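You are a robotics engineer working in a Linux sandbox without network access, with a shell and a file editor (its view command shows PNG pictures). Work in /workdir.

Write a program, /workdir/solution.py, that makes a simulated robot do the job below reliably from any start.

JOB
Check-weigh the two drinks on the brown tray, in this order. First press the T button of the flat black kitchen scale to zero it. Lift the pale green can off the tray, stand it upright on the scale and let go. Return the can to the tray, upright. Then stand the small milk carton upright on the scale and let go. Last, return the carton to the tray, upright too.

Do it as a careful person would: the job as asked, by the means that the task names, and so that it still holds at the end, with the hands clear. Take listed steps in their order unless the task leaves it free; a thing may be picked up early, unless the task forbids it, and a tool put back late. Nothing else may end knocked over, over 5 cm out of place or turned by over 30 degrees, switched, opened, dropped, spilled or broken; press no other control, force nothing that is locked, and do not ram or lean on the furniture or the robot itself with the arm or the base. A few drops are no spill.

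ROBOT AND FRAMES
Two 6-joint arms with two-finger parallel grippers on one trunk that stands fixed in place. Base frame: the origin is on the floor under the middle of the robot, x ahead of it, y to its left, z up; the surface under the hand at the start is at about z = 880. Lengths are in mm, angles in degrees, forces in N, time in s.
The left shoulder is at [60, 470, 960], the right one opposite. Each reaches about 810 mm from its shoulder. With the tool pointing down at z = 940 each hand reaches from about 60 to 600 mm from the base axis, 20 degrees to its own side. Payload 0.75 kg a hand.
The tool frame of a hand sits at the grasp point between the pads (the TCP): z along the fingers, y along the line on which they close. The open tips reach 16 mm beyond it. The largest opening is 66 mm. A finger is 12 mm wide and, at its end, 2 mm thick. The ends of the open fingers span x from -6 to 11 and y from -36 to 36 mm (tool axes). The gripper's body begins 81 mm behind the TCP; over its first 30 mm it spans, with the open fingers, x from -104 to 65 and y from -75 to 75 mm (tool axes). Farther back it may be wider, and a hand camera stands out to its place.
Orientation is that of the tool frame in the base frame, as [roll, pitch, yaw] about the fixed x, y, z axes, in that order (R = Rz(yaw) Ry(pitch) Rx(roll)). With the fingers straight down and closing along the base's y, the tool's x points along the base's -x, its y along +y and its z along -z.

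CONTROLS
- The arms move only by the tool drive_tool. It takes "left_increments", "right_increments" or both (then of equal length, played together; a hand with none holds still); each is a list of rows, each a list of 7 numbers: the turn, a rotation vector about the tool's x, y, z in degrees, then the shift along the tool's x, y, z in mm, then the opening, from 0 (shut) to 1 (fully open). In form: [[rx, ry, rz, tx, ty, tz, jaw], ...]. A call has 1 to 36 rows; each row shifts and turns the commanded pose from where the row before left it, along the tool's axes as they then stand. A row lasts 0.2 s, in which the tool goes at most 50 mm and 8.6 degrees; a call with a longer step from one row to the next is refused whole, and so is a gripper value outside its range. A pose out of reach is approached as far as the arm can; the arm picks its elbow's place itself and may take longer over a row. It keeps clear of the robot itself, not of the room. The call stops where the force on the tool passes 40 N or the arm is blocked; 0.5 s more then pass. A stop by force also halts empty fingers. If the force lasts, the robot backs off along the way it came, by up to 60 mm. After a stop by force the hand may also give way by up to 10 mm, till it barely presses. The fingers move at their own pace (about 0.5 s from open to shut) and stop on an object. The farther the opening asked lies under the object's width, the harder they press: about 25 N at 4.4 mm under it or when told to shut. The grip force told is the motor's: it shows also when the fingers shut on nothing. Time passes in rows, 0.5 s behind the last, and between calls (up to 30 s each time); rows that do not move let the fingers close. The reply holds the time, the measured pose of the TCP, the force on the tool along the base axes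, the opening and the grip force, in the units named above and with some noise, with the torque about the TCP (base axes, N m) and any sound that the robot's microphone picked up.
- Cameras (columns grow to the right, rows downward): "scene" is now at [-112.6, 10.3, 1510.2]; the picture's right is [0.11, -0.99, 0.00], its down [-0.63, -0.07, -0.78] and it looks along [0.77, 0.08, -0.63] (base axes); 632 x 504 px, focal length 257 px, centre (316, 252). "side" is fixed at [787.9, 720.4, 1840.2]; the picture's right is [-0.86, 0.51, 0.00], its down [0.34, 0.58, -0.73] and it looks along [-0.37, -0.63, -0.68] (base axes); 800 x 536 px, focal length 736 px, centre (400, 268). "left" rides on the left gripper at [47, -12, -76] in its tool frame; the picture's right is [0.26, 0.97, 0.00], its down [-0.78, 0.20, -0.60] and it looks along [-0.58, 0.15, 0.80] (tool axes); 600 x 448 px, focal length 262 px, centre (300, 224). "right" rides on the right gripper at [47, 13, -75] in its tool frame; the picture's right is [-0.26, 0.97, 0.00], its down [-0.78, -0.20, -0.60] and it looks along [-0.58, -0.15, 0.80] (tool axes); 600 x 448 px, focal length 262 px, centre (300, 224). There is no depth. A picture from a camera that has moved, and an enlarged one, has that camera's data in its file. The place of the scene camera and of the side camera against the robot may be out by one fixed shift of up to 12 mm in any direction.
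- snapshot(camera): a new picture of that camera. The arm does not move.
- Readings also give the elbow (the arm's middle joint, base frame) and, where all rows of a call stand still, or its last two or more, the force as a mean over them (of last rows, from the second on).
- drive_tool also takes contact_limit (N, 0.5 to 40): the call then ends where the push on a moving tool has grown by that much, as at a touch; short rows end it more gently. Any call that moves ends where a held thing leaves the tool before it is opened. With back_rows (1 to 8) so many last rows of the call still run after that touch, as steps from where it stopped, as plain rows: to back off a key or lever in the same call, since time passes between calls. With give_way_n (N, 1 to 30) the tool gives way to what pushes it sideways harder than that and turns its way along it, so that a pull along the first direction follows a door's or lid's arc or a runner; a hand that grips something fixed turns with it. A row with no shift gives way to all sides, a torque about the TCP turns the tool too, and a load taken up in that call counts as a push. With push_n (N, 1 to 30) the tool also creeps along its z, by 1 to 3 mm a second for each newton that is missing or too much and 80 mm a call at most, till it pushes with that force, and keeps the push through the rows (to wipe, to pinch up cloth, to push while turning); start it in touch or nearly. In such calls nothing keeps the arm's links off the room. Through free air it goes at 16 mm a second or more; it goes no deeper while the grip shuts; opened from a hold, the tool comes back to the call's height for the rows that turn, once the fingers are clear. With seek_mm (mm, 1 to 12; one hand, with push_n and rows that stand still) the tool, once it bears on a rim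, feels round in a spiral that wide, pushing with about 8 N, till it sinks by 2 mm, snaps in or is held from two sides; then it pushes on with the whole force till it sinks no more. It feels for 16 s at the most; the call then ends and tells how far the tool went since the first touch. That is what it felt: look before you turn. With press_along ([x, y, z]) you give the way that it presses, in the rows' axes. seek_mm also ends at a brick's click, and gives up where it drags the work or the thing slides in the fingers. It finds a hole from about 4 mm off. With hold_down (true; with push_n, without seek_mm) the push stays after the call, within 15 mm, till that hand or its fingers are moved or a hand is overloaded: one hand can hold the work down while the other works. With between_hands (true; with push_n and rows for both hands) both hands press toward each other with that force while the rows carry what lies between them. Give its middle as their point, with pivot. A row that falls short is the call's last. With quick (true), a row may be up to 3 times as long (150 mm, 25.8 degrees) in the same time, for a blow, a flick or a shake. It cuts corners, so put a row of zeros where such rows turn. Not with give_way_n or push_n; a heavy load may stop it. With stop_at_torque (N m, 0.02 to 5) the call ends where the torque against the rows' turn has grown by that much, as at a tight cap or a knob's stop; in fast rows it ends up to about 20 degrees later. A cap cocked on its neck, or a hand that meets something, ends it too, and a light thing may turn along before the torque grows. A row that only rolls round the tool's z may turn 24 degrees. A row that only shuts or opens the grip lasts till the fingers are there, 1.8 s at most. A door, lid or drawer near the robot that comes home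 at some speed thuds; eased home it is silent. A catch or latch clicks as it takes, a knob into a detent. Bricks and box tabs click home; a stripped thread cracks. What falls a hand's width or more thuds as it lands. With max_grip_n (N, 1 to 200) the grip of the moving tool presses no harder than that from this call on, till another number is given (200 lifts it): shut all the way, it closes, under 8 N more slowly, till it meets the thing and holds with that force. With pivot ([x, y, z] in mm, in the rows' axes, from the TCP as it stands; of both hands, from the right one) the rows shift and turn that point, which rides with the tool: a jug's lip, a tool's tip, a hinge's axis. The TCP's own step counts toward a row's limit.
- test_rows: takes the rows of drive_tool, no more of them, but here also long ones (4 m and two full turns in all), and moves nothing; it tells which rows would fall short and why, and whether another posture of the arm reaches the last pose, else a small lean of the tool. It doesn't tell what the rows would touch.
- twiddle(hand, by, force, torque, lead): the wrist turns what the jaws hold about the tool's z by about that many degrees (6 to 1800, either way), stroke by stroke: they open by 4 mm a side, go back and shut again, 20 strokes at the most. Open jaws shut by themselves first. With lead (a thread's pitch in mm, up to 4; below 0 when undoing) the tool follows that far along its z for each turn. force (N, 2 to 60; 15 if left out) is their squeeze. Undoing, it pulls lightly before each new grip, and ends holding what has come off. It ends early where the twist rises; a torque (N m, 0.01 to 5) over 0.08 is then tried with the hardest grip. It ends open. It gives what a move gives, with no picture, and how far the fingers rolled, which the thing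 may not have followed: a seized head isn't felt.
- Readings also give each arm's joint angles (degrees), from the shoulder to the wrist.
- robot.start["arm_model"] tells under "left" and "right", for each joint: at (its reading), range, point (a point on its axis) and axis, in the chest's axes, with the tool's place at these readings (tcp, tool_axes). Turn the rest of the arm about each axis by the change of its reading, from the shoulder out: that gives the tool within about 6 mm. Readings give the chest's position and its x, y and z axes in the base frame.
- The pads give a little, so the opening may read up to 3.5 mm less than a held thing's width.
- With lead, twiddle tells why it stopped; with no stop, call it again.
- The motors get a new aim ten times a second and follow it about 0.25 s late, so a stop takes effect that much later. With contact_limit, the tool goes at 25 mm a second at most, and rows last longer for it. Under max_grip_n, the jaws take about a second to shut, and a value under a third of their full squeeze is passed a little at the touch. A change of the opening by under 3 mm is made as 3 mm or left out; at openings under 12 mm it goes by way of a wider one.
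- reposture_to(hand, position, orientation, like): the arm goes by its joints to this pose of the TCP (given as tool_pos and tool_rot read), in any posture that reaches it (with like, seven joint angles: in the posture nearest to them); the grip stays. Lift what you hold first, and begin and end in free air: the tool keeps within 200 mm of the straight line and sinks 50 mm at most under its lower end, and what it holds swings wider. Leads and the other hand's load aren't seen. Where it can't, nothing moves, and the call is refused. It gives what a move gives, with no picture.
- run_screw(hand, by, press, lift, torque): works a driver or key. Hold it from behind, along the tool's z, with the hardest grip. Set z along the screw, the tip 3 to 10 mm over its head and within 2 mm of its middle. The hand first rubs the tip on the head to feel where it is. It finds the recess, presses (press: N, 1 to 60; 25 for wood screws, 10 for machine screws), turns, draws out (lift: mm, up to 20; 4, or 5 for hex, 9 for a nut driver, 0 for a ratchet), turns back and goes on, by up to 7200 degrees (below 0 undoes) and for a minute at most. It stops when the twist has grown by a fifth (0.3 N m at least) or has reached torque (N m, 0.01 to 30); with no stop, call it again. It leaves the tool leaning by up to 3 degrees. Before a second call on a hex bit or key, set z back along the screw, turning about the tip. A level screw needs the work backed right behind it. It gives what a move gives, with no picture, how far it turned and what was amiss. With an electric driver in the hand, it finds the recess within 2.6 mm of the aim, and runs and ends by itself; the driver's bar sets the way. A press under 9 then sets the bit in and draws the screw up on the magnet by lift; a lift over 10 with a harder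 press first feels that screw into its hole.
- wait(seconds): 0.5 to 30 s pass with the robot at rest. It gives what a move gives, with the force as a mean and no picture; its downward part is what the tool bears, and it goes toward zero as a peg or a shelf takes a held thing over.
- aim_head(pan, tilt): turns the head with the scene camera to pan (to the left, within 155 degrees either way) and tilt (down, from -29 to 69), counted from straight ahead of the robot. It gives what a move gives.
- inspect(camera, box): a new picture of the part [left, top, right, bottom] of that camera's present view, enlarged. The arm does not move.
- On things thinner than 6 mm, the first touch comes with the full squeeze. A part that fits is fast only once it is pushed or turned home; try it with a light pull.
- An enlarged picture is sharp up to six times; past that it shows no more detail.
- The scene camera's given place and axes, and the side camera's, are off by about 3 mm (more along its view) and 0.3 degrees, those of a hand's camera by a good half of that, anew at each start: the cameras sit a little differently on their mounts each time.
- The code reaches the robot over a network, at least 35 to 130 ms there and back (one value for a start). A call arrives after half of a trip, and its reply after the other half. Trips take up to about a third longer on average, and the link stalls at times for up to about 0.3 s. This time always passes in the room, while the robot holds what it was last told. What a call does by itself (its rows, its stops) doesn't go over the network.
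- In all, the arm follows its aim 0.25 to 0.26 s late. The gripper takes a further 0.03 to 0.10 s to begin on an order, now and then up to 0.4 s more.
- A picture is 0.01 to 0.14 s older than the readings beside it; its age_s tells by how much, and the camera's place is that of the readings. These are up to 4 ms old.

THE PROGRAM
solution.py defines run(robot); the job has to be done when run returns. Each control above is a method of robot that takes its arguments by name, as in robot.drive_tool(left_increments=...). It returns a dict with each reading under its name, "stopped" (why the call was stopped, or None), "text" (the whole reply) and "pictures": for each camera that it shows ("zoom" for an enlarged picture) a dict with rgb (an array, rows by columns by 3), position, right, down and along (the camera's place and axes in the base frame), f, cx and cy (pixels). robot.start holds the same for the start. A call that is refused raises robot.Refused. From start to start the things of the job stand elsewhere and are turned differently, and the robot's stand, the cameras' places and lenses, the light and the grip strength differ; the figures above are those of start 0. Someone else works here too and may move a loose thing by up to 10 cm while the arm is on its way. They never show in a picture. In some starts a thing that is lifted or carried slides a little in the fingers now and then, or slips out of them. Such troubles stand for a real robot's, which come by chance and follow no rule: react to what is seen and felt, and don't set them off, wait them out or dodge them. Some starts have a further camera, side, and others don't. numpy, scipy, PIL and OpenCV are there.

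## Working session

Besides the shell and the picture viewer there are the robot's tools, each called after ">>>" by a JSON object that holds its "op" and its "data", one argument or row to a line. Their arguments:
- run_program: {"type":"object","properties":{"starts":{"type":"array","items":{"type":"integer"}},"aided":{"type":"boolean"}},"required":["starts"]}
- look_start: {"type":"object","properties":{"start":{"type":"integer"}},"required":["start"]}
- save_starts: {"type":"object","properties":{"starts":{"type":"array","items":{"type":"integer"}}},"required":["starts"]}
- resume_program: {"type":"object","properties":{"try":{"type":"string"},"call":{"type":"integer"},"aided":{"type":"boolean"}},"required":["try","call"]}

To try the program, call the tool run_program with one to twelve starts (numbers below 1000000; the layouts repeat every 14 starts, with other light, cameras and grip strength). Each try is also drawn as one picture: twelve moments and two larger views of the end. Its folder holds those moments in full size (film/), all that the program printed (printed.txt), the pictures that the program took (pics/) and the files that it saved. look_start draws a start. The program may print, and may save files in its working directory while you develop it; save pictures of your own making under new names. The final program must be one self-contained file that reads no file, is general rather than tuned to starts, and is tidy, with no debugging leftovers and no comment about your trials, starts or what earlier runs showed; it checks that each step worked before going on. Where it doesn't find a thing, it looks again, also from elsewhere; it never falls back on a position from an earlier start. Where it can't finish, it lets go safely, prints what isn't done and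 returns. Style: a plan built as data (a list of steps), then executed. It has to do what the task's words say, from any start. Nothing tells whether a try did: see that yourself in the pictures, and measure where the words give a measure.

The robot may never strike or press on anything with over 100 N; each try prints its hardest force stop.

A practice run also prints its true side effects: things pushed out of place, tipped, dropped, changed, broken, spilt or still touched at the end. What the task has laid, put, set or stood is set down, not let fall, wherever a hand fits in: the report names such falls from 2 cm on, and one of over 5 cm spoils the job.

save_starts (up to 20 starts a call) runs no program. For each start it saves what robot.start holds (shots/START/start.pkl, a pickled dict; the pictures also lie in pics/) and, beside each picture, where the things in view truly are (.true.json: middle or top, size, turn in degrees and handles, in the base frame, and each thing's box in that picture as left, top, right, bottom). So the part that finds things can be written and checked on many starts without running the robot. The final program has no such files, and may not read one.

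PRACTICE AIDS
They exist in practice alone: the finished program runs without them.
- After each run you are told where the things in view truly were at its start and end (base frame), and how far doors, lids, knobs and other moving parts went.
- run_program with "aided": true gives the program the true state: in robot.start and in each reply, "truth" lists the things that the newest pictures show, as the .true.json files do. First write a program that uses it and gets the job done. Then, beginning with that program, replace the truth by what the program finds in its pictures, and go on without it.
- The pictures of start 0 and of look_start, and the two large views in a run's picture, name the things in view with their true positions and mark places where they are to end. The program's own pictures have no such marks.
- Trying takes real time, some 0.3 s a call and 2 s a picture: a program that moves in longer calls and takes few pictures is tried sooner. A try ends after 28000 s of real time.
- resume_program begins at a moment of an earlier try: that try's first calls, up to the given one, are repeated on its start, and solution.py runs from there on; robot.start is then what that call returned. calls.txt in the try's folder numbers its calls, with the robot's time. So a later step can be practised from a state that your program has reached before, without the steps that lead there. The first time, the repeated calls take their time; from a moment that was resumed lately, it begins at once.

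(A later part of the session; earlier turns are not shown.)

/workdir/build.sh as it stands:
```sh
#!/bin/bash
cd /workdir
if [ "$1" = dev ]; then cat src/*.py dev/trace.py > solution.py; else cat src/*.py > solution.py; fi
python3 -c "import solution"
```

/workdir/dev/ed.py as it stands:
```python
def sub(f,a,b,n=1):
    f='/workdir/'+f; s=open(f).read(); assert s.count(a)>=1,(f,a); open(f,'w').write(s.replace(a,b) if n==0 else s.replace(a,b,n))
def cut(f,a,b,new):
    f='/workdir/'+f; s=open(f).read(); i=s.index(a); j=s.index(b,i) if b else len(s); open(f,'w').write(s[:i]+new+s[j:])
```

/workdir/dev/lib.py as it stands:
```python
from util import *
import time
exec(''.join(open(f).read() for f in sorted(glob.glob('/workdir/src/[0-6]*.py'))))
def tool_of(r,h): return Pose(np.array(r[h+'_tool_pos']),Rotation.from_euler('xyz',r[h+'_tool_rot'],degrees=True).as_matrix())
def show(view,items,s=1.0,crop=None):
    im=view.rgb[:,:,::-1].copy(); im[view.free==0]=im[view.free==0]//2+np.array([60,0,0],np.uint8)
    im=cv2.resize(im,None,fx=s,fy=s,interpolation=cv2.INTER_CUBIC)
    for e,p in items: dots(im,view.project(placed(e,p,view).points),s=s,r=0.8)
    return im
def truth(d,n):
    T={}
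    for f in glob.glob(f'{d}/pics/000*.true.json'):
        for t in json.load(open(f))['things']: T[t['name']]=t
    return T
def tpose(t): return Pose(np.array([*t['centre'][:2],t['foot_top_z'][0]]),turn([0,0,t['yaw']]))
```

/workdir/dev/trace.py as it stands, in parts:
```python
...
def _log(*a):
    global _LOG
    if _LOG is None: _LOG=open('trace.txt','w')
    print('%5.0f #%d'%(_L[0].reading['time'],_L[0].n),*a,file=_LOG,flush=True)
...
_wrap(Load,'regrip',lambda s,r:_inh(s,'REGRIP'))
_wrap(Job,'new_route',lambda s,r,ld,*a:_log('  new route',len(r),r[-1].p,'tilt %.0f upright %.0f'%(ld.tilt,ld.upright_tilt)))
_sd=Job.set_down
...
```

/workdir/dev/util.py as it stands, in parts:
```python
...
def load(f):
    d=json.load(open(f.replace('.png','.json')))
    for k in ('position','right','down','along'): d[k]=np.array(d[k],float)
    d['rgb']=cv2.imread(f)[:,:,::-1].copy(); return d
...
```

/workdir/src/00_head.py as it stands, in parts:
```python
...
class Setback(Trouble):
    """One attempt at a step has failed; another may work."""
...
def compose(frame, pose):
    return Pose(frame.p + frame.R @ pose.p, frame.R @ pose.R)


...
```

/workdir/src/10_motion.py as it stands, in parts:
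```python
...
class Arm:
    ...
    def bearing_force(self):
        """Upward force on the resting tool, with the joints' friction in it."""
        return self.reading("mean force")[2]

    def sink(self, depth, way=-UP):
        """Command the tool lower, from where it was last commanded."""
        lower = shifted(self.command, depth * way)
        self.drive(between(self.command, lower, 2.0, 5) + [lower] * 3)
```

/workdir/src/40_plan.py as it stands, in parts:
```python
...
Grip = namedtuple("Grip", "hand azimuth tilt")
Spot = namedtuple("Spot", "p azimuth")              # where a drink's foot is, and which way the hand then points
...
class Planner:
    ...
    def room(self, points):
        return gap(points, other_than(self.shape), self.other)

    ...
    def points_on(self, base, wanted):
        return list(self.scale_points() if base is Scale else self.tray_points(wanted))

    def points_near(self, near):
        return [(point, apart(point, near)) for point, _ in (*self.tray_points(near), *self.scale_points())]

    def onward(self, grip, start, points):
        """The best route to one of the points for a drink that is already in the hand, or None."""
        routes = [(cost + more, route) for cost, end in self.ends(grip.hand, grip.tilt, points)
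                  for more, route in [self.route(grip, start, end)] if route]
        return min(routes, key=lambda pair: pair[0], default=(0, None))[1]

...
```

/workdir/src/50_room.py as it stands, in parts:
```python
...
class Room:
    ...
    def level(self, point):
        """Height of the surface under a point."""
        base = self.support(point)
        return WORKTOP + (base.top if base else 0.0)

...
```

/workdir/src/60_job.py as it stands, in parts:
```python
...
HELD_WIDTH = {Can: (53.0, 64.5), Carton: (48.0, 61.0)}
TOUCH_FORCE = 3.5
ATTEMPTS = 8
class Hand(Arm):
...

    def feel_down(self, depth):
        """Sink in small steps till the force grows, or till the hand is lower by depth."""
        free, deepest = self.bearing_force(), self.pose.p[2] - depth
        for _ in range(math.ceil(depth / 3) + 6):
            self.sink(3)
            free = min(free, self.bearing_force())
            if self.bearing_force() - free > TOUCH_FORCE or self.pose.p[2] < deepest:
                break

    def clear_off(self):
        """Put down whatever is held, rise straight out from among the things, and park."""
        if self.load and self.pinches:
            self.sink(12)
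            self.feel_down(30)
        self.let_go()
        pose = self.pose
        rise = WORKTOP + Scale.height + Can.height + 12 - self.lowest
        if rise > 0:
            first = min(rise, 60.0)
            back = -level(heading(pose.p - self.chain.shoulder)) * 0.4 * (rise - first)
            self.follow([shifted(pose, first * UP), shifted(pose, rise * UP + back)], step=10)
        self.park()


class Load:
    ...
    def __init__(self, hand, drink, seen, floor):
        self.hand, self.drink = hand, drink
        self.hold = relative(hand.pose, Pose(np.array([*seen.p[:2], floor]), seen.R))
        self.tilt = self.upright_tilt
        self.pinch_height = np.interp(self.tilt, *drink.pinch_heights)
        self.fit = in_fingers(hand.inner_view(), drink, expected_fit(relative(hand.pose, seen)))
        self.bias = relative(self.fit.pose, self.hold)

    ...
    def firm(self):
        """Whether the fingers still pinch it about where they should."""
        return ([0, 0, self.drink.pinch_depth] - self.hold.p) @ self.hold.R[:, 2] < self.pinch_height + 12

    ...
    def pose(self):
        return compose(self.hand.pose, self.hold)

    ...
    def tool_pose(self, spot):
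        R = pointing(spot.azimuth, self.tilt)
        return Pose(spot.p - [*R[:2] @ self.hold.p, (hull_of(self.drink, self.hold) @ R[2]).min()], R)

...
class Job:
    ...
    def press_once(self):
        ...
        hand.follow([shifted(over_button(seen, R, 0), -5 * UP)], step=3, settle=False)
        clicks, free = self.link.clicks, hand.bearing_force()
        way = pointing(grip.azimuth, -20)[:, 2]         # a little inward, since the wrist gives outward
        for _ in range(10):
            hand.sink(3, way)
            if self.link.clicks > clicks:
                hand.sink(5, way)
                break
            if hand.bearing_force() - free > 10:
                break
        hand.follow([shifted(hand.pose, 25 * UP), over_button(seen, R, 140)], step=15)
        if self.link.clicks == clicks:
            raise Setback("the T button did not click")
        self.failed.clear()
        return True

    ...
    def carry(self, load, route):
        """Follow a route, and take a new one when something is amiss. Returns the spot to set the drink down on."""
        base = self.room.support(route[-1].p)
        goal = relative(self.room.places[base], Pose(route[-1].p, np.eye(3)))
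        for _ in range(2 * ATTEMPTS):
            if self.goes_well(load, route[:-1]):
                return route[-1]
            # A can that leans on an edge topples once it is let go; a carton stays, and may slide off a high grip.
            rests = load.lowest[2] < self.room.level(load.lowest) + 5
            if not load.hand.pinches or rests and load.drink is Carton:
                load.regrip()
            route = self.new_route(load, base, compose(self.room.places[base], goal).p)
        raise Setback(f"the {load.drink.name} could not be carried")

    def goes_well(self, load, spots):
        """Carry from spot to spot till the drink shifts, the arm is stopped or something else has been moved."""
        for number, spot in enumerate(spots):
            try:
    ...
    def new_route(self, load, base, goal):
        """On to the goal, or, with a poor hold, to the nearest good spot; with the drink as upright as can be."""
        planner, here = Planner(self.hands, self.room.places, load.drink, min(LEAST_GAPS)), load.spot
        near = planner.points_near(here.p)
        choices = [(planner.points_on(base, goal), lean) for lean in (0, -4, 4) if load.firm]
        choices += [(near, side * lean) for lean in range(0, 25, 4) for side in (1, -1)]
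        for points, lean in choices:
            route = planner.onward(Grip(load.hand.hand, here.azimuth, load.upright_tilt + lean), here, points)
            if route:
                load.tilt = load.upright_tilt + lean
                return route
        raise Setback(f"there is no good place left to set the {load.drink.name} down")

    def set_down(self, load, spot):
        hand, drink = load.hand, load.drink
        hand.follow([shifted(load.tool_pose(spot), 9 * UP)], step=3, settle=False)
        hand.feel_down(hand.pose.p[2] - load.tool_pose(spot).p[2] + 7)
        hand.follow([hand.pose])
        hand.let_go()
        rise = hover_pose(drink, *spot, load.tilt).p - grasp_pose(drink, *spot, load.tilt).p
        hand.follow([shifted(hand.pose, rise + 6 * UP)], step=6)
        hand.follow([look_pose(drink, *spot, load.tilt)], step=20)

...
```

```bash
cd /workdir && python3 dev/t29.py carton 12; N=2 python3 dev/t27.py cur can,carton; grep -v follow runs/023_start200/trace.txt | grep "inhand can\|route" | sed -n 17,38p | cut -c1-150; python3 dev/t26.py runs/023_start200 1 0 5 6 9 10 15 | cut -c1-120
```

```text
021_start0 2 55 SEQ k12 0.62/0.74(-5 -35 +0°)
021_start0 4 48 SEQ k5 0.58/0.87(+1 -22 +1°)
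021_start0 5 48 SEQ k19 0.55/0.88(+2 -15 -1°)
021_start2 2 62 SEQ k16 0.61/0.90(+7 -23 +26°)
021_start2 3 62 SEQ k7 0.52/0.92(+13 -22 +25°)
022_start118 3 62 SEQ k6 0.64/0.87(+4 -13 +2°)
023_start203 2 62 SEQ k7 0.67/0.89(+4 -12 -1°)
023_start205 4 48 SEQ k5 0.60/0.88(+0 -15 -2°)
023_start207 3 55 SEQ k2 0.66/0.85(+5 -23 -1°)
023_start209 2 48 SEQ k1 0.65/0.82(+0 -28 -3°)
100 >5: 0 >9: 0 >15: 0 t 0.58
021_start2 c2 carton 62 n24  worst low +3 lean +3  min score 0.54  max true tilt 27
021_start2 c2 carton 62 n24  worst low +3 lean +3  min score 0.54  max true tilt 27
021_start2 c3 carton 62 n8  worst low -2 lean -1  min score 0.52  max true tilt 27
021_start2 c3 carton 62 n8  worst low -2 lean -1  min score 0.52  max true tilt 27
022_start104 c0 can 74 n18  worst low -8 lean +2  min score 0.44  max true tilt 5
022_start104 c3 carton 62 n31  worst low +5 lean +1  min score 0.58  max true tilt 3
022_start104 c3 carton 62 n31  worst low +5 lean +1  min score 0.58  max true tilt 3
022_start111 c1 can 48 n19  worst low +4 lean +2  min score 0.59  max true tilt 4
022_start111 c1 can 48 n19  worst low +4 lean +2  min score 0.59  max true tilt 4
022_start114 c0 can 74 n20  worst low +3 lean +5  min score 0.54  max true tilt 15
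022_start114 c0 can 74 n20  worst low +3 lean +5  min score 0.54  max true tilt 15
022_start116 c0 can 62 n21  worst low +4 lean +2  min score 0.58  max true tilt 6
022_start116 c0 can 62 n21  worst low +4 lean +2  min score 0.58  max true tilt 6
022_start118 c2 carton 62 n37  worst low +6 lean -2  min score 0.60  max true tilt 3
022_start118 c2 carton 62 n37  worst low +5 lean -3  min score 0.59  max true tilt 3
022_start82 c4 carton 62 n32  worst low +4 lean +3  min score 0.61  max true tilt 3
022_start82 c4 carton 62 n32  worst low +5 lean +3  min score 0.61  max true tilt 3
cur 130 mean|low| 0.90 mean worst low 2.1 lean 1.7 t 0.17
  214 #143    inhand can grasp fit 0.62 low 898 lean 0 held 898  w 58.9 5.4 f [ 2. -4.  1.] xy [ 343. -116.] firm
  219 #147    inhand can same fit 0.61 low 919 lean -0 held 919  w 58.9 5.5 f [-9. 17. -2.] xy [ 344. -118.] firm
  222 #151    inhand can same fit 0.60 low 907 lean 1 held 907  w 58.9 5.9 f [ 11. -25.   1.] xy [ 351. -101.] firm
  226 #154    inhand can same fit 0.60 low 910 lean 1 held 910  w 58.9 5.7 f [ 11. -21.  -1.] xy [363. -86.] firm
  228 #156    inhand can same fit 0.57 low 910 lean -4 held 912  w 57.5 6.5 f [ 10. -23.   1.] xy [373. -71.] firm
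  230 #158    inhand can same fit 0.56 low 911 lean -4 held 912  w 57.5 5.9 f [  8. -14.  -4.] xy [386. -55.] firm
  233 #160    inhand can SHIFT fit 0.62 low 915 lean -11 held 915  w 57.5 6.4 f [  9. -19.  -3.] xy [411. -54.] firm
  233 #160   new route 11 [486.4 105.5 884. ] tilt 37 upright 37
  237 #162    inhand can same fit 0.62 low 908 lean 2 held 911  w 55.9 5.6 f [-6. 12. -1.] xy [410. -54.] firm
  240 #166    inhand can same fit 0.61 low 910 lean 1 held 913  w 55.9 5.8 f [ 11. -18.  -2.] xy [418. -35.] firm
  242 #168    inhand can same fit 0.62 low 910 lean 1 held 912  w 55.9 5.6 f [ 14. -23.   2.] xy [425. -16.] firm
  244 #170    inhand can SHIFT fit 0.64 low 904 lean 8 held 904  w 55.9 5.7 f [ 12. -20.  -0.] xy [416.  18.] firm
  244 #170   new route 8 [486.4 105.5 884. ] tilt 44 upright 44
  248 #173    inhand can same fit 0.71 low 911 lean 1 held 912  w 55.9 5.5 f [  8. -14.  -2.] xy [413.  18.] firm
  251 #177    inhand can same fit 0.69 low 910 lean 1 held 911  w 55.9 5.6 f [  8. -12.  -4.] xy [424.  32.] firm
  253 #179    inhand can same fit 0.73 low 911 lean 1 held 912  w 55.9 5.9 f [  9. -14.  -4.] xy [438.  47.] firm
  256 #181    inhand can same fit 0.69 low 914 lean 0 held 914  w 55.9 5.7 f [-12.  14.  -3.] xy [450.  61.] firm
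  258 #183    inhand can same fit 0.65 low 913 lean -0 held 913  w 55.9 5.9 f [-9. 11. -1.] xy [463.  75.] firm
  261 #185    inhand can same fit 0.66 low 913 lean -0 held 913  w 55.9 5.5 f [-8. 12. -1.] xy [473.  89.] firm
  263 #187    inhand can same fit 0.67 low 905 lean -0 held 905  w 55.9 5.8 f [-8. 11. -0.] xy [485. 105.] firm
s/170_left.png 0.57/0.79(+0 -2 +1°) inhand can grasp fit 0.62 low 898 lean 0 held 898  w 58.9 5.4 f [ 2. -4.  1.] xy [ 3
s/175_left.png 0.63/0.79(-0 -3 -1°) inhand can same fit 0.61 low 919 lean -0 held 919  w 58.9 5.5 f [-9. 17. -2.] xy [ 3
s/179_left.png 0.62/0.79(-0 -3 -1°) inhand can same fit 0.60 low 907 lean 1 held 907  w 58.9 5.9 f [ 11. -25.   1.] xy [
s/182_left.png 0.60/0.79(-0 -3 -1°) inhand can same fit 0.60 low 910 lean 1 held 910  w 58.9 5.7 f [ 11. -21.  -1.] xy [
s/184_left.png 0.54/0.75(-3 -2 -5°) inhand can same fit 0.57 low 910 lean -4 held 912  w 57.5 6.5 f [ 10. -23.   1.] xy 
s/187_left.png 0.55/0.74(-4 -2 -5°) inhand can same fit 0.56 low 911 lean -4 held 912  w 57.5 5.9 f [  8. -14.  -4.] xy 
s/189_left.png 0.54/0.75(-4 -2 -5°) inhand can SHIFT fit 0.62 low 915 lean -11 held 915  w 57.5 6.4 f [  9. -19.  -3.] x
s/191_left.png 0.62/0.71(-8 -1 -8°) inhand can same fit 0.62 low 908 lean 2 held 911  w 55.9 5.6 f [-6. 12. -1.] xy [410
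s/195_left.png 0.59/0.71(-8 -1 -8°) inhand can same fit 0.61 low 910 lean 1 held 913  w 55.9 5.8 f [ 11. -18.  -2.] xy [
s/197_left.png 0.56/0.71(-8 -1 -8°) inhand can same fit 0.62 low 910 lean 1 held 912  w 55.9 5.6 f [ 14. -23.   2.] xy [
s/200_left.png 0.61/0.70(-9 -2 -8°) inhand can SHIFT fit 0.64 low 904 lean 8 held 904  w 55.9 5.7 f [ 12. -20.  -0.] xy 
s/203_left.png 0.60/0.70(-9 -2 -8°) inhand can same fit 0.71 low 911 lean 1 held 912  w 55.9 5.5 f [  8. -14.  -2.] xy [
s/207_left.png 0.57/0.70(-9 -2 -8°) inhand can same fit 0.69 low 910 lean 1 held 911  w 55.9 5.6 f [  8. -12.  -4.] xy [
s/209_left.png 0.58/0.70(-9 -2 -8°) inhand can same fit 0.73 low 911 lean 1 held 912  w 55.9 5.9 f [  9. -14.  -4.] xy [
s/211_left.png 0.62/0.70(-9 -2 -8°) inhand can same fit 0.69 low 914 lean 0 held 914  w 55.9 5.7 f [-12.  14.  -3.] xy [
s/214_left.png 0.65/0.70(-9 -2 -8°) inhand can same fit 0.65 low 913 lean -0 held 913  w 55.9 5.9 f [-9. 11. -1.] xy [46
s/216_left.png 0.65/0.70(-9 -2 -8°) inhand can same fit 0.66 low 913 lean -0 held 913  w 55.9 5.5 f [-8. 12. -1.] xy [47
s/218_left.png 0.61/0.70(-9 -2 -8°) inhand can same fit 0.67 low 905 lean -0 held 905  w 55.9 5.8 f [-8. 11. -0.] xy [48
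```

View /workdir/v/a.png

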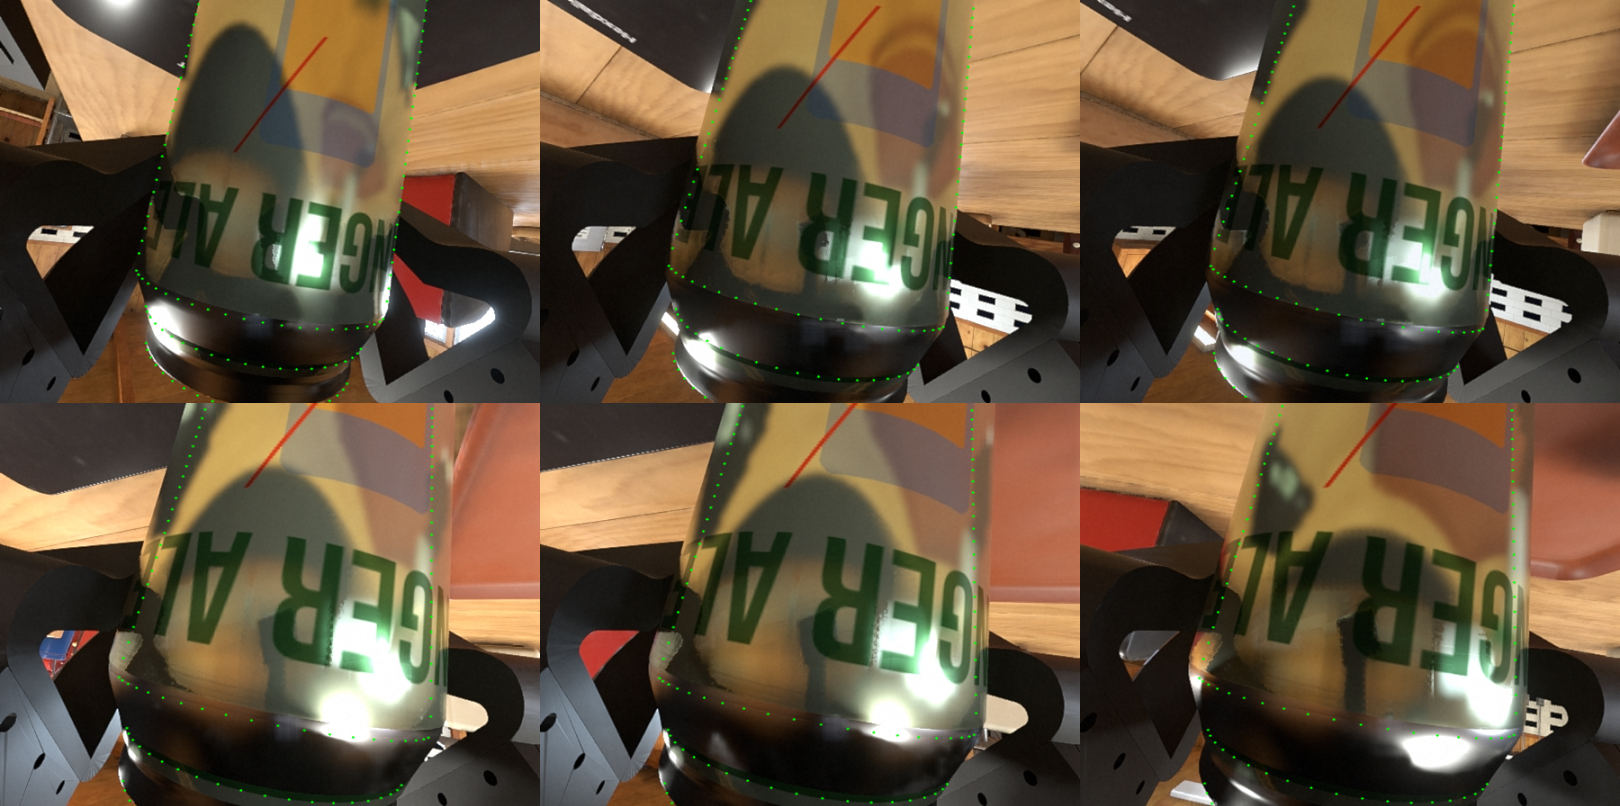

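```bash
cd /workdir && for s in 203 205 209 202; do echo == $s; grep -A9 "set down" runs/023_start$s/trace.txt | cut -c1-200 | sed -n "$([ $s = 202 ] && echo 1,10p || echo 12,20p)"; done; echo; grep -A5 "set down" runs/022_start104/trace.txt | tail -6 | cut -c1-200
```

```text
== 203
  209 #153 set down [491.9  28.3 884. ] az 49 tcp z 956.2 width 58.5 [49. 36.  0. 67.  1. 28.  2.]
  212 #154      follow r J0.5 out 520 dq [ 0.1  0.9 -0.9] err q [0.05, 0.16, -0.25] cmd [0.21, -0.07, -1.66] err [0.5 2.1 1.2] learnt [-0.8, -0.56]
  214 #155     sink z 963.2 f 0.6
  216 #156     sink z 964.3 f 4.3
  217 #157      follow r J0.5 out 522 dq [ 0.  0. -0.] err q [-0.01, -0.02, 0.1] cmd [-0.06, -1.66, -0.75] err [ 0.8 -0.   0.5] learnt [-0.8, -0.56]
  219 #158   jaws right 1.0 200 -> 65.6 0.0 
  223 #159      follow r J1.0 out 521 dq [ -0.   -2.1 -10.1] err q [-0.08, -0.49, 0.49] cmd [-0.06, -1.61, -0.73] err [ 0.5 -1.6  3. ] learnt [-0.4, -0.56]
  225 #160      follow r J1.0 out 422 dq [  0.2 -22.2  25.7] err q [-0.02, 0.67, 0.27] cmd [-0.06, -1.07, -0.92] err [ 0.6  1.1 -8.1] learnt [-0.88, -0.56]
  232 #165     low can 0.16 1.00 [439.  -72.1 898. ]
== 205
  215 #162 set down [493.3  15.  884. ] az 36 tcp z 956.5 width 58.7 [ 53.  36.   0.  66. -21.  31.  32.]
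  218 #163      follow r J0.5 out 522 dq [-0.   0.8 -0.9] err q [0.07, -0.09, -0.07] cmd [-0.06, -0.3, -1.2] err [-0.8 -0.1  0.8] learnt [-0.37, -0.59]
  220 #164     sink z 966.4 f 3.6
  222 #165      follow r J0.5 out 522 dq [-0.  0.  0.] err q [0.01, 0.03, 0.04] cmd [-0.06, -1.46, -0.69] err [ 0.   0.1 -0.4] learnt [-0.37, -0.59]
  223 #166   jaws right 1.0 200 -> 65.9 0.0 
  227 #167      follow r J1.0 out 521 dq [  0.   -1.9 -10.4] err q [-0.03, -0.29, 0.79] cmd [-0.06, -1.41, -0.67] err [-0.5 -1.6 -1.9] learnt [-0.13, -0.59]
  230 #168      follow r J1.0 out 429 dq [  3.7 -21.   24.1] err q [-0.04, 0.15, 0.55] cmd [-0.06, -0.98, -0.91] err [-0.1 -0.4 -4.9] learnt [-0.25, -0.59]
  236 #173     low can 0.18 1.00 [ 350.3 -178.   898. ]
  236 #173 survey tray [489.  66.] 0 0.67/1.00 | scale [ 397. -276.] -20 0.75/0.23 | carton [491. 148.] 1 0.63/1.00  | can [494.  20.] 0 0.67/1.00 
== 209
  223 #164 set down [490.9  17.4 884. ] az 37 tcp z 957.0 width 58.6 [ 52.  37.   0.  65. -20.  33.  26.]
  226 #165      follow r J0.5 out 524 dq [-0.1  0.6 -0.7] err q [-0.04, -0.04, 0.03] cmd [-0.19, -0.33, -1.3] err [ 0.5 -1.   0. ] learnt [-0.61, -0.66]
  228 #166     sink z 964.7 f 2.0
  230 #167     sink z 961.3 f -0.1
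  232 #168     sink z 962.5 f 3.6
  234 #169      follow r J0.5 out 526 dq [ 0.  0. -0.] err q [0.01, -0.01, -0.19] cmd [-0.01, -1.63, -0.63] err [ 0.3 -0.5  0.8] learnt [-0.61, -0.66]
  235 #170   jaws right 1.0 200 -> 65.9 0.1 
  239 #171      follow r J1.0 out 526 dq [  0.   -1.9 -10.4] err q [0.01, 0.32, -0.15] cmd [-0.01, -1.59, -0.61] err [ 0.2  1.4 -2.2] learnt [-0.86, -0.66]
  242 #172      follow r J1.0 out 432 dq [  3.6 -22.4  25.9] err q [-0.11, -0.12, 0.46] cmd [-0.01, -1.39, -0.55] err [-0.2 -2.  -2.5] learnt [-0.77, -0.66]
== 202
  133 #100 set down [ 471.4 -140.3  898. ] az -44 tcp z 991.4 width 56.8 [ 58.  54.   0.  42. -50.  21.  57.]
  136 #101      follow l J0.5 out 574 dq [ 0.  -0.2  1.5] err q [0.08, 0.15, -0.9] cmd [0.01, -3.21, 0.15] err [ 0.2 -0.3  2.4] learnt [-0.89, -1.42]
  137 #102     sink z 1000.5 f -5.2
  139 #103     sink z 998.7 f -5.3
  140 #104     sink z 997.8 f -4.8
  142 #105     sink z 995.0 f -4.8
  144 #106     sink z 995.6 f -3.1
  145 #107     sink z 996.0 f -2.2
  147 #108      follow l J0.5 out 572 dq [ 0.  0. -0.] err q [0.05, 0.06, 0.0] cmd [0.01, -2.2, 0.47] err [-0.3  0.1 -1.5] learnt [-0.89, -1.42]
  148 #109   jaws left 1.0 200 -> 65.9 0.2 

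  446 #355 set down [452.1 234.9 884. ] az 7 tcp z 936.7 width 56.8 [ 51.   8.   0. 124. -87.  53. 126.]
  449 #356      follow l J0.5 out 323 dq [-0.1  2.5  0.7] err q [-0.23, -0.15, -0.02] cmd [-0.07, -0.09, 0.07] err [ 0.1  1.1 -0.9] learnt [-0.74, 0.05]
  450 #357     sink z 944.8 f 7.6
  452 #358     sink z 944.1 f 9.4
  454 #359      follow l J0.5 out 323 dq [ 0.  0. -0.] err q [0.07, 0.01, -0.04] cmd [0.23, -1.18, -0.35] err [-0.4 -0.1 -0.2] learnt [-0.74, 0.05]
  455 #360   jaws left 1.0 200 -> 66.0 0.1 
```

```bash
cd /workdir && python3 - <<'E'
import sys; sys.path.insert(0,'dev')
from ed import *
f='src/60_job.py'
cut(f,"    def feel_down(","    def clear_off(",'''    def feel_down(self, height):
        """Sink in small steps till a touch is felt, which is expected with the tool at this height.

        The joints' friction can feel like a light touch, so an early one has to be firm.
        """
        free = self.bearing_force()
        for _ in range(20):
            self.sink(3)
            free, short = min(free, self.bearing_force()), self.pose.p[2] - height
            if self.bearing_force() - free > (LIGHT_TOUCH if short < 3 else FIRM_TOUCH) or short < -7:
                break

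''')
sub(f,"TOUCH_FORCE = 3.5","LIGHT_TOUCH, FIRM_TOUCH = 3.5, 10.0")
sub(f,"            self.sink(12)\n            self.feel_down(30)","            self.feel_down(self.pose.p[2] - 30)")
sub(f,"hand.feel_down(hand.pose.p[2] - load.tool_pose(spot).p[2] + 7)","hand.feel_down(load.tool_pose(spot).p[2])")
sub(f,"if hand.bearing_force() - free > 10:","if hand.bearing_force() - free > FIRM_TOUCH:")
sub(f,"        self.tilt = self.upright_tilt\n","        self.tilt = self.first_tilt = self.upright_tilt\n")
sub(f,'''            route = self.new_route(load, base, compose(self.room.places[base], goal).p)
        raise Setback(f"the {load.drink.name} could not be carried")
''','''            route = self.new_route(load, base, compose(self.room.places[base], goal).p)
            if not route:
                break
        here = load.spot
        return Spot(np.array([*here.p[:2], self.room.level(here.p)]), here.azimuth)
''')
cut(f,"        choices = [(planner.points_on","    def set_down",'''        choices = [(planner.points_on(base, goal), upright + lean) for lean in (0, -4, 4) if load.firm]
        choices += [(near, upright + side * lean) for lean in range(0, 25, 4) for side in (1, -1)]
        for points, tilt in choices + [(near, load.first_tilt)]:
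            route = planner.onward(Grip(load.hand.hand, here.azimuth, tilt), here, points)
            if route:
                load.tilt = tilt
                return route
        return None

''')
sub(f,"        near = planner.points_near(here.p)\n","        near, upright = planner.points_near(here.p), load.upright_tilt\n")
sub('dev/trace.py',"_log('  new route',len(r),r[-1].p,","_log('  new route',r and len(r),r and r[-1].p,")
E
./build.sh dev
```

```text
(no output)
```

>>> {"op": "run_program", "data": {
  "starts": [211,212,213,214,215,216,217,218,219,220,221,222]
}}

```text
start 211: the program ran to its end; ended at 540 s after 397 calls; force stops 0; side effects: none; picture: runs/024_start211/film.png
truly, at the start (base frame, mm): kitchen scale tare button middle [436.0, -251.0, 899.0], slid to -0.0 (shut 0.0, open 2.0); empty soda can middle [480.0, 120.0, 945.0], turned -90.0 degrees; kitchen scale middle [374.0, -170.0, 889.0], turned 5.0 degrees; mess tray middle [480.0, 170.0, 890.0], turned 0.0 degrees; chocolate milk carton middle [480.0, 250.0, 933.0], turned -90.0 degrees
truly, at the end (base frame, mm): kitchen scale tare button middle [436.0, -251.0, 899.0], slid to -0.0 (shut 0.0, open 2.0); empty soda can middle [454.0, 107.0, 945.0], turned -171.0 degrees; kitchen scale middle [374.0, -170.0, 889.0], turned 5.0 degrees; mess tray middle [480.0, 170.0, 890.0], turned 0.0 degrees; chocolate milk carton middle [482.0, 230.0, 933.0], turned -142.0 degrees; orange middle [366.0, -610.0, 921.0], turned -101.0 degrees; orange middle [440.0, -628.0, 919.0], turned -52.0 degrees; orange middle [354.0, -685.0, 918.0], turned -39.0 degrees
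truly, parts that move: kitchen scale tare button slides from 0 (shut) to 2 (open) mm: -0 at the start, -0 to 2 on the way, -0 at the end; third island back left drawer slides from 0 (shut) to 260 (open) mm: 0 at the start, 0 to 0 on the way, 0 at the end; bread bin lid turns from 0 (shut) to 78 (open) degrees: -0 at the start, -0 to -0 on the way, -0 at the end; scale platter slides from -1 (shut) to 16 (open) mm: -0 at the start, -0 to -0 on the way, -0 at the end
Trying again: the left hand does not see the can where it was.

start 212: the program ran to its end; ended at 469 s after 346 calls; force stops 0; side effects: none; picture: runs/024_start212/film.png
truly, at the start (base frame, mm): kitchen scale tare button middle [543.0, -273.0, 899.0], slid to -0.0 (shut 0.0, open 2.0); empty soda can middle [480.0, 120.0, 945.0], turned -90.0 degrees; kitchen scale middle [477.0, -195.0, 889.0], turned 8.0 degrees; mess tray middle [480.0, 170.0, 890.0], turned 0.0 degrees; chocolate milk carton middle [480.0, 250.0, 933.0], turned -90.0 degrees; orange middle [354.0, -685.0, 918.0], turned -39.0 degrees; orange middle [356.0, -782.0, 920.0], turned -171.0 degrees; orange middle [366.0, -610.0, 921.0], turned -101.0 degrees; orange middle [451.0, -708.0, 919.0], turned 135.0 degrees; orange crate middle [440.0, -770.0, 935.0], turned -94.0 degrees; orange middle [335.0, -854.0, 919.0], turned 124.0 degrees; orange middle [453.0, -780.0, 920.0], turned 53.0 degrees; orange middle [440.0, -628.0, 919.0], turned -52.0 degrees; orange middle [440.0, -865.0, 920.0], turned -141.0 degrees; orange middle [340.0, -941.0, 921.0], turned -107.0 degrees; orange middle [542.0, -617.0, 921.0], turned 125.0 degrees
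truly, at the end (base frame, mm): kitchen scale tare button middle [543.0, -273.0, 899.0], slid to -0.0 (shut 0.0, open 2.0); empty soda can middle [450.0, 109.0, 945.0], turned -88.0 degrees; kitchen scale middle [477.0, -195.0, 889.0], turned 8.0 degrees; mess tray middle [480.0, 170.0, 890.0], turned 0.0 degrees; chocolate milk carton middle [360.0, 177.0, 933.0], turned -116.0 degrees; orange middle [366.0, -610.0, 921.0], turned -101.0 degrees; orange middle [440.0, -628.0, 919.0], turned -52.0 degrees; orange middle [354.0, -685.0, 918.0], turned -39.0 degrees
truly, parts that move: kitchen scale tare button slides from 0 (shut) to 2 (open) mm: -0 at the start, -0 to 2 on the way, -0 at the end; third island back left drawer slides from 0 (shut) to 260 (open) mm: 0 at the start, 0 to 0 on the way, 0 at the end; bread bin lid turns from 0 (shut) to 78 (open) degrees: -0 at the start, -0 to -0 on the way, -0 at the end

start 213: the program ran to its end; ended at 471 s after 355 calls; force stops 0; side effects: none; picture: runs/024_start213/film.png
truly, at the start (base frame, mm): kitchen scale tare button middle [463.0, -124.0, 899.0], slid to -0.0 (shut 0.0, open 2.0); empty soda can middle [480.0, 20.0, 945.0], turned -90.0 degrees; kitchen scale middle [384.0, -189.0, 889.0], turned 97.0 degrees; mess tray middle [480.0, 70.0, 890.0], turned 0.0 degrees; chocolate milk carton middle [480.0, 150.0, 933.0], turned -90.0 degrees
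truly, at the end (base frame, mm): kitchen scale tare button middle [409.0, -175.0, 899.0], slid to -0.0 (shut 0.0, open 2.0); empty soda can middle [484.0, 24.0, 945.0], turned -90.0 degrees; kitchen scale middle [332.0, -242.0, 889.0], turned 99.0 degrees; mess tray middle [480.0, 70.0, 890.0], turned 0.0 degrees; chocolate milk carton middle [448.0, 133.0, 933.0], turned -93.0 degrees; salad spinner crank middle [284.0, 700.0, 947.0], turned to 0.0 degrees (shut 0.0, open 360.0); orange middle [366.0, -710.0, 921.0], turned -101.0 degrees
truly, parts that move: kitchen scale tare button slides from 0 (shut) to 2 (open) mm: -0 at the start, -0 to 2 on the way, -0 at the end; salad spinner crank turns from 0 (shut) to 360 (open) degrees: 0 at the start, 0 to 0 on the way, 0 at the end
Trying again: the right hand does not see the scale where it was.

start 214: the program ran to its end; ended at 463 s after 341 calls; force stops 0; side effects: none; picture: runs/024_start214/film.png
truly, at the start (base frame, mm): kitchen scale tare button middle [345.0, -69.0, 899.0], slid to -0.0 (shut 0.0, open 2.0); empty soda can middle [480.0, 120.0, 945.0], turned -90.0 degrees; kitchen scale middle [392.0, -160.0, 889.0], turned 175.0 degrees; mess tray middle [480.0, 170.0, 890.0], turned 0.0 degrees; chocolate milk carton middle [480.0, 250.0, 933.0], turned -90.0 degrees
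truly, at the end (base frame, mm): kitchen scale tare button middle [345.0, -69.0, 899.0], slid to -0.0 (shut 0.0, open 2.0); empty soda can middle [449.0, 105.0, 945.0], turned -180.0 degrees; kitchen scale middle [392.0, -160.0, 889.0], turned 175.0 degrees; mess tray middle [480.0, 170.0, 890.0], turned 0.0 degrees; chocolate milk carton middle [470.0, 233.0, 933.0], turned -94.0 degrees; orange middle [366.0, -609.0, 921.0], turned -101.0 degrees; orange middle [440.0, -628.0, 919.0], turned -52.0 degrees; orange middle [354.0, -685.0, 918.0], turned -39.0 degrees
truly, parts that move: kitchen scale tare button slides from 0 (shut) to 2 (open) mm: -0 at the start, -0 to 2 on the way, -0 at the end; third island back left drawer slides from 0 (shut) to 260 (open) mm: 0 at the start, 0 to 0 on the way, 0 at the end

start 215: the program ran to its end; ended at 436 s after 332 calls; force stops 0; side effects: none; picture: runs/024_start215/film.png
truly, at the start (base frame, mm): kitchen scale tare button middle [357.0, -57.0, 899.0], slid to -0.0 (shut 0.0, open 2.0); empty soda can middle [480.0, 70.0, 945.0], turned -90.0 degrees; kitchen scale middle [413.0, -142.0, 889.0], turned -179.0 degrees; mess tray middle [480.0, 120.0, 890.0], turned 0.0 degrees; chocolate milk carton middle [480.0, 200.0, 933.0], turned -90.0 degrees
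truly, at the end (base frame, mm): kitchen scale tare button middle [357.0, -57.0, 899.0], slid to -0.0 (shut 0.0, open 2.0); empty soda can middle [468.0, 59.0, 945.0], turned -105.0 degrees; kitchen scale middle [413.0, -142.0, 889.0], turned -179.0 degrees; mess tray middle [480.0, 120.0, 890.0], turned 0.0 degrees; chocolate milk carton middle [454.0, 186.0, 933.0], turned -100.0 degrees; orange middle [366.0, -660.0, 921.0], turned -101.0 degrees; salad spinner crank middle [284.0, 750.0, 947.0], turned to 0.0 degrees (shut 0.0, open 360.0); orange middle [440.0, -678.0, 919.0], turned -52.0 degrees; orange middle [354.0, -735.0, 918.0], turned -39.0 degrees
truly, parts that move: kitchen scale tare button slides from 0 (shut) to 2 (open) mm: -0 at the start, -0 to 2 on the way, -0 at the end; salad spinner crank turns from 0 (shut) to 360 (open) degrees: 0 at the start, 0 to 0 on the way, 0 at the end

start 216: the program ran to its end; ended at 539 s after 406 calls; force stops 0; side effects: none; picture: runs/024_start216/film.png
truly, at the start (base frame, mm): kitchen scale tare button middle [386.0, -205.0, 899.0], slid to -0.0 (shut 0.0, open 2.0); empty soda can middle [530.0, 120.0, 945.0], turned -90.0 degrees; kitchen scale middle [483.0, -172.0, 889.0], turned -104.0 degrees; mess tray middle [530.0, 170.0, 890.0], turned 0.0 degrees; chocolate milk carton middle [530.0, 250.0, 933.0], turned -90.0 degrees
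truly, at the end (base frame, mm): kitchen scale tare button middle [387.0, -206.0, 899.0], slid to -0.0 (shut 0.0, open 2.0); empty soda can middle [644.0, 234.0, 945.0], turned -59.0 degrees; kitchen scale middle [483.0, -172.0, 889.0], turned -104.0 degrees; mess tray middle [530.0, 170.0, 890.0], turned 0.0 degrees; chocolate milk carton middle [418.0, 103.0, 933.0], turned -122.0 degrees; orange middle [416.0, -610.0, 921.0], turned -101.0 degrees; orange middle [404.0, -685.0, 918.0], turned -39.0 degrees; orange middle [490.0, -628.0, 919.0], turned -52.0 degrees
truly, parts that move: kitchen scale tare button slides from 0 (shut) to 2 (open) mm: -0 at the start, -0 to 2 on the way, -0 at the end; third island back left drawer slides from 0 (shut) to 260 (open) mm: 0 at the start, 0 to 0 on the way, 0 at the end; bread bin lid turns from 0 (shut) to 78 (open) degrees: -0 at the start, -0 to -0 on the way, -0 at the end; scale platter slides from -1 (shut) to 16 (open) mm: -0 at the start, -0 to -0 on the way, -0 at the end

start 217: the program ran to its end; ended at 428 s after 300 calls; force stops 0; side effects: none; picture: runs/024_start217/film.png
truly, at the start (base frame, mm): kitchen scale tare button middle [445.0, -100.0, 899.0], slid to -0.0 (shut 0.0, open 2.0); empty soda can middle [480.0, 20.0, 945.0], turned -90.0 degrees; kitchen scale middle [478.0, -197.0, 889.0], turned 166.0 degrees; mess tray middle [480.0, 70.0, 890.0], turned 0.0 degrees; chocolate milk carton middle [480.0, 150.0, 933.0], turned -90.0 degrees
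truly, at the end (base frame, mm): kitchen scale tare button middle [445.0, -100.0, 899.0], slid to -0.0 (shut 0.0, open 2.0); empty soda can middle [485.0, 24.0, 945.0], turned -90.0 degrees; kitchen scale middle [478.0, -197.0, 889.0], turned 166.0 degrees; mess tray middle [480.0, 70.0, 890.0], turned 0.0 degrees; chocolate milk carton middle [390.0, 94.0, 933.0], turned -145.0 degrees; salad spinner crank middle [284.0, 700.0, 947.0], turned to 0.0 degrees (shut 0.0, open 360.0); orange middle [366.0, -709.0, 921.0], turned -101.0 degrees
truly, parts that move: kitchen scale tare button slides from 0 (shut) to 2 (open) mm: -0 at the start, -0 to 2 on the way, -0 at the end; salad spinner crank turns from 0 (shut) to 360 (open) degrees: 0 at the start, 0 to 0 on the way, 0 at the end; bread bin lid turns from 0 (shut) to 78 (open) degrees: -0 at the start, -0 to -0 on the way, -0 at the end

start 218: the program ran to its end; ended at 434 s after 328 calls; force stops 0; side effects: none; picture: runs/024_start218/film.png
truly, at the start (base frame, mm): kitchen scale tare button middle [338.0, -125.0, 899.0], slid to -0.0 (shut 0.0, open 2.0); empty soda can middle [480.0, 120.0, 945.0], turned -90.0 degrees; kitchen scale middle [440.0, -114.0, 889.0], turned -117.0 degrees; mess tray middle [480.0, 170.0, 890.0], turned 0.0 degrees; chocolate milk carton middle [480.0, 250.0, 933.0], turned -90.0 degrees
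truly, at the end (base frame, mm): kitchen scale tare button middle [338.0, -125.0, 899.0], slid to -0.0 (shut 0.0, open 2.0); empty soda can middle [480.0, 104.0, 945.0], turned -81.0 degrees; kitchen scale middle [440.0, -114.0, 889.0], turned -117.0 degrees; mess tray middle [480.0, 170.0, 890.0], turned 0.0 degrees; chocolate milk carton middle [479.0, 239.0, 933.0], turned -93.0 degrees; orange middle [366.0, -610.0, 921.0], turned -101.0 degrees; orange middle [354.0, -685.0, 918.0], turned -39.0 degrees; orange middle [440.0, -628.0, 919.0], turned -52.0 degrees
truly, parts that move: kitchen scale tare button slides from 0 (shut) to 2 (open) mm: -0 at the start, -0 to 2 on the way, -0 at the end; bread bin lid turns from 0 (shut) to 78 (open) degrees: -0 at the start, -0 to -0 on the way, -0 at the end
Trying again: the left hand does not see the can where it was.

start 219: the program ran to its end; ended at 496 s after 366 calls; force stops 0; side effects: none; picture: runs/024_start219/film.png
truly, at the start (base frame, mm): kitchen scale tare button middle [410.0, -365.0, 899.0], slid to -0.0 (shut 0.0, open 2.0); empty soda can middle [480.0, 20.0, 945.0], turned -90.0 degrees; kitchen scale middle [387.0, -265.0, 889.0], turned -20.0 degrees; mess tray middle [480.0, 70.0, 890.0], turned 0.0 degrees; chocolate milk carton middle [480.0, 150.0, 933.0], turned -90.0 degrees
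truly, at the end (base frame, mm): kitchen scale tare button middle [410.0, -365.0, 899.0], slid to -0.0 (shut 0.0, open 2.0); empty soda can middle [449.0, 8.0, 945.0], turned -89.0 degrees; kitchen scale middle [387.0, -265.0, 889.0], turned -20.0 degrees; mess tray middle [480.0, 70.0, 890.0], turned 0.0 degrees; chocolate milk carton middle [362.0, 137.0, 933.0], turned -40.0 degrees; salad spinner crank middle [284.0, 700.0, 947.0], turned to 0.0 degrees (shut 0.0, open 360.0); orange middle [366.0, -710.0, 921.0], turned -101.0 degrees
truly, parts that move: kitchen scale tare button slides from 0 (shut) to 2 (open) mm: -0 at the start, -0 to 2 on the way, -0 at the end; salad spinner crank turns from 0 (shut) to 360 (open) degrees: 0 at the start, 0 to 0 on the way, 0 at the end; salad spinner lid turns from 0 (shut) to 105 (open) degrees: -0 at the start, -0 to -0 on the way, -0 at the end; third island back left drawer slides from 0 (shut) to 260 (open) mm: 0 at the start, 0 to 0 on the way, 0 at the end; bread bin lid turns from 0 (shut) to 78 (open) degrees: -0 at the start, -0 to -0 on the way, -0 at the end

start 220: the program ran to its end; ended at 465 s after 334 calls; force stops 0; side effects: none; picture: runs/024_start220/film.png
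truly, at the start (base frame, mm): kitchen scale tare button middle [429.0, -57.0, 899.0], slid to -0.0 (shut 0.0, open 2.0); empty soda can middle [480.0, 120.0, 945.0], turned -90.0 degrees; kitchen scale middle [352.0, -124.0, 889.0], turned 98.0 degrees; mess tray middle [480.0, 170.0, 890.0], turned 0.0 degrees; chocolate milk carton middle [480.0, 250.0, 933.0], turned -90.0 degrees
truly, at the end (base frame, mm): kitchen scale tare button middle [429.0, -57.0, 899.0], slid to -0.0 (shut 0.0, open 2.0); empty soda can middle [486.0, 102.0, 945.0], turned -91.0 degrees; kitchen scale middle [352.0, -124.0, 889.0], turned 98.0 degrees; mess tray middle [480.0, 170.0, 890.0], turned 0.0 degrees; chocolate milk carton middle [481.0, 235.0, 933.0], turned -143.0 degrees; orange middle [366.0, -610.0, 921.0], turned -101.0 degrees; orange middle [354.0, -685.0, 918.0], turned -39.0 degrees; orange middle [440.0, -628.0, 919.0], turned -52.0 degrees
truly, parts that move: kitchen scale tare button slides from 0 (shut) to 2 (open) mm: -0 at the start, -0 to 2 on the way, -0 at the end

start 221: the program ran to its end; ended at 479 s after 349 calls; force stops 0; side effects: none; picture: runs/024_start221/film.png
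truly, at the start (base frame, mm): kitchen scale tare button middle [393.0, -222.0, 899.0], slid to -0.0 (shut 0.0, open 2.0); empty soda can middle [480.0, 120.0, 945.0], turned -90.0 degrees; kitchen scale middle [459.0, -144.0, 889.0], turned -73.0 degrees; mess tray middle [480.0, 170.0, 890.0], turned 0.0 degrees; chocolate milk carton middle [480.0, 250.0, 933.0], turned -90.0 degrees
truly, at the end (base frame, mm): kitchen scale tare button middle [393.0, -222.0, 899.0], slid to -0.0 (shut 0.0, open 2.0); empty soda can middle [454.0, 112.0, 945.0], turned -107.0 degrees; kitchen scale middle [459.0, -144.0, 889.0], turned -73.0 degrees; mess tray middle [480.0, 170.0, 890.0], turned 0.0 degrees; chocolate milk carton middle [424.0, 238.0, 933.0], turned -82.0 degrees; orange middle [366.0, -610.0, 921.0], turned -101.0 degrees; orange middle [354.0, -685.0, 918.0], turned -39.0 degrees; orange middle [440.0, -628.0, 919.0], turned -52.0 degrees
truly, parts that move: kitchen scale tare button slides from 0 (shut) to 2 (open) mm: -0 at the start, -0 to 2 on the way, -0 at the end; bread bin lid turns from 0 (shut) to 78 (open) degrees: -0 at the start, -0 to -0 on the way, -0 at the end; third island back left drawer slides from 0 (shut) to 260 (open) mm: 0 at the start, 0 to 0 on the way, 0 at the end

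start 222: the program ran to its end; ended at 472 s after 362 calls; force stops 0; side effects: none; picture: runs/024_start222/film.png
truly, at the start (base frame, mm): kitchen scale tare button middle [557.0, -240.0, 899.0], slid to -0.0 (shut 0.0, open 2.0); empty soda can middle [530.0, 120.0, 945.0], turned -90.0 degrees; kitchen scale middle [472.0, -184.0, 889.0], turned 24.0 degrees; mess tray middle [530.0, 170.0, 890.0], turned 0.0 degrees; chocolate milk carton middle [530.0, 250.0, 933.0], turned -90.0 degrees; orange middle [404.0, -685.0, 918.0], turned -39.0 degrees; orange middle [406.0, -782.0, 920.0], turned -171.0 degrees; orange middle [416.0, -609.0, 921.0], turned -101.0 degrees; orange middle [386.0, -854.0, 919.0], turned 124.0 degrees; orange middle [501.0, -708.0, 919.0], turned 135.0 degrees; orange crate middle [490.0, -770.0, 935.0], turned -94.0 degrees; orange middle [490.0, -628.0, 919.0], turned -52.0 degrees; orange middle [503.0, -780.0, 920.0], turned 53.0 degrees; orange middle [490.0, -865.0, 920.0], turned -141.0 degrees; orange middle [390.0, -940.0, 921.0], turned -107.0 degrees; orange middle [593.0, -617.0, 921.0], turned 125.0 degrees
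truly, at the end (base frame, mm): kitchen scale tare button middle [557.0, -240.0, 899.0], slid to -0.0 (shut 0.0, open 2.0); empty soda can middle [445.0, 106.0, 945.0], turned -84.0 degrees; kitchen scale middle [472.0, -184.0, 889.0], turned 24.0 degrees; mess tray middle [530.0, 170.0, 890.0], turned 0.0 degrees; chocolate milk carton middle [415.0, 233.0, 933.0], turned -84.0 degrees; orange middle [416.0, -609.0, 921.0], turned -101.0 degrees; orange middle [404.0, -685.0, 918.0], turned -39.0 degrees; orange middle [490.0, -628.0, 919.0], turned -52.0 degrees
truly, parts that move: kitchen scale tare button slides from 0 (shut) to 2 (open) mm: -0 at the start, -0 to 2 on the way, -0 at the end; third island back left drawer slides from 0 (shut) to 260 (open) mm: 0 at the start, 0 to 0 on the way, 0 at the end; bread bin lid turns from 0 (shut) to 78 (open) degrees: -0 at the start, -0 to -0 on the way, -0 at the end
```

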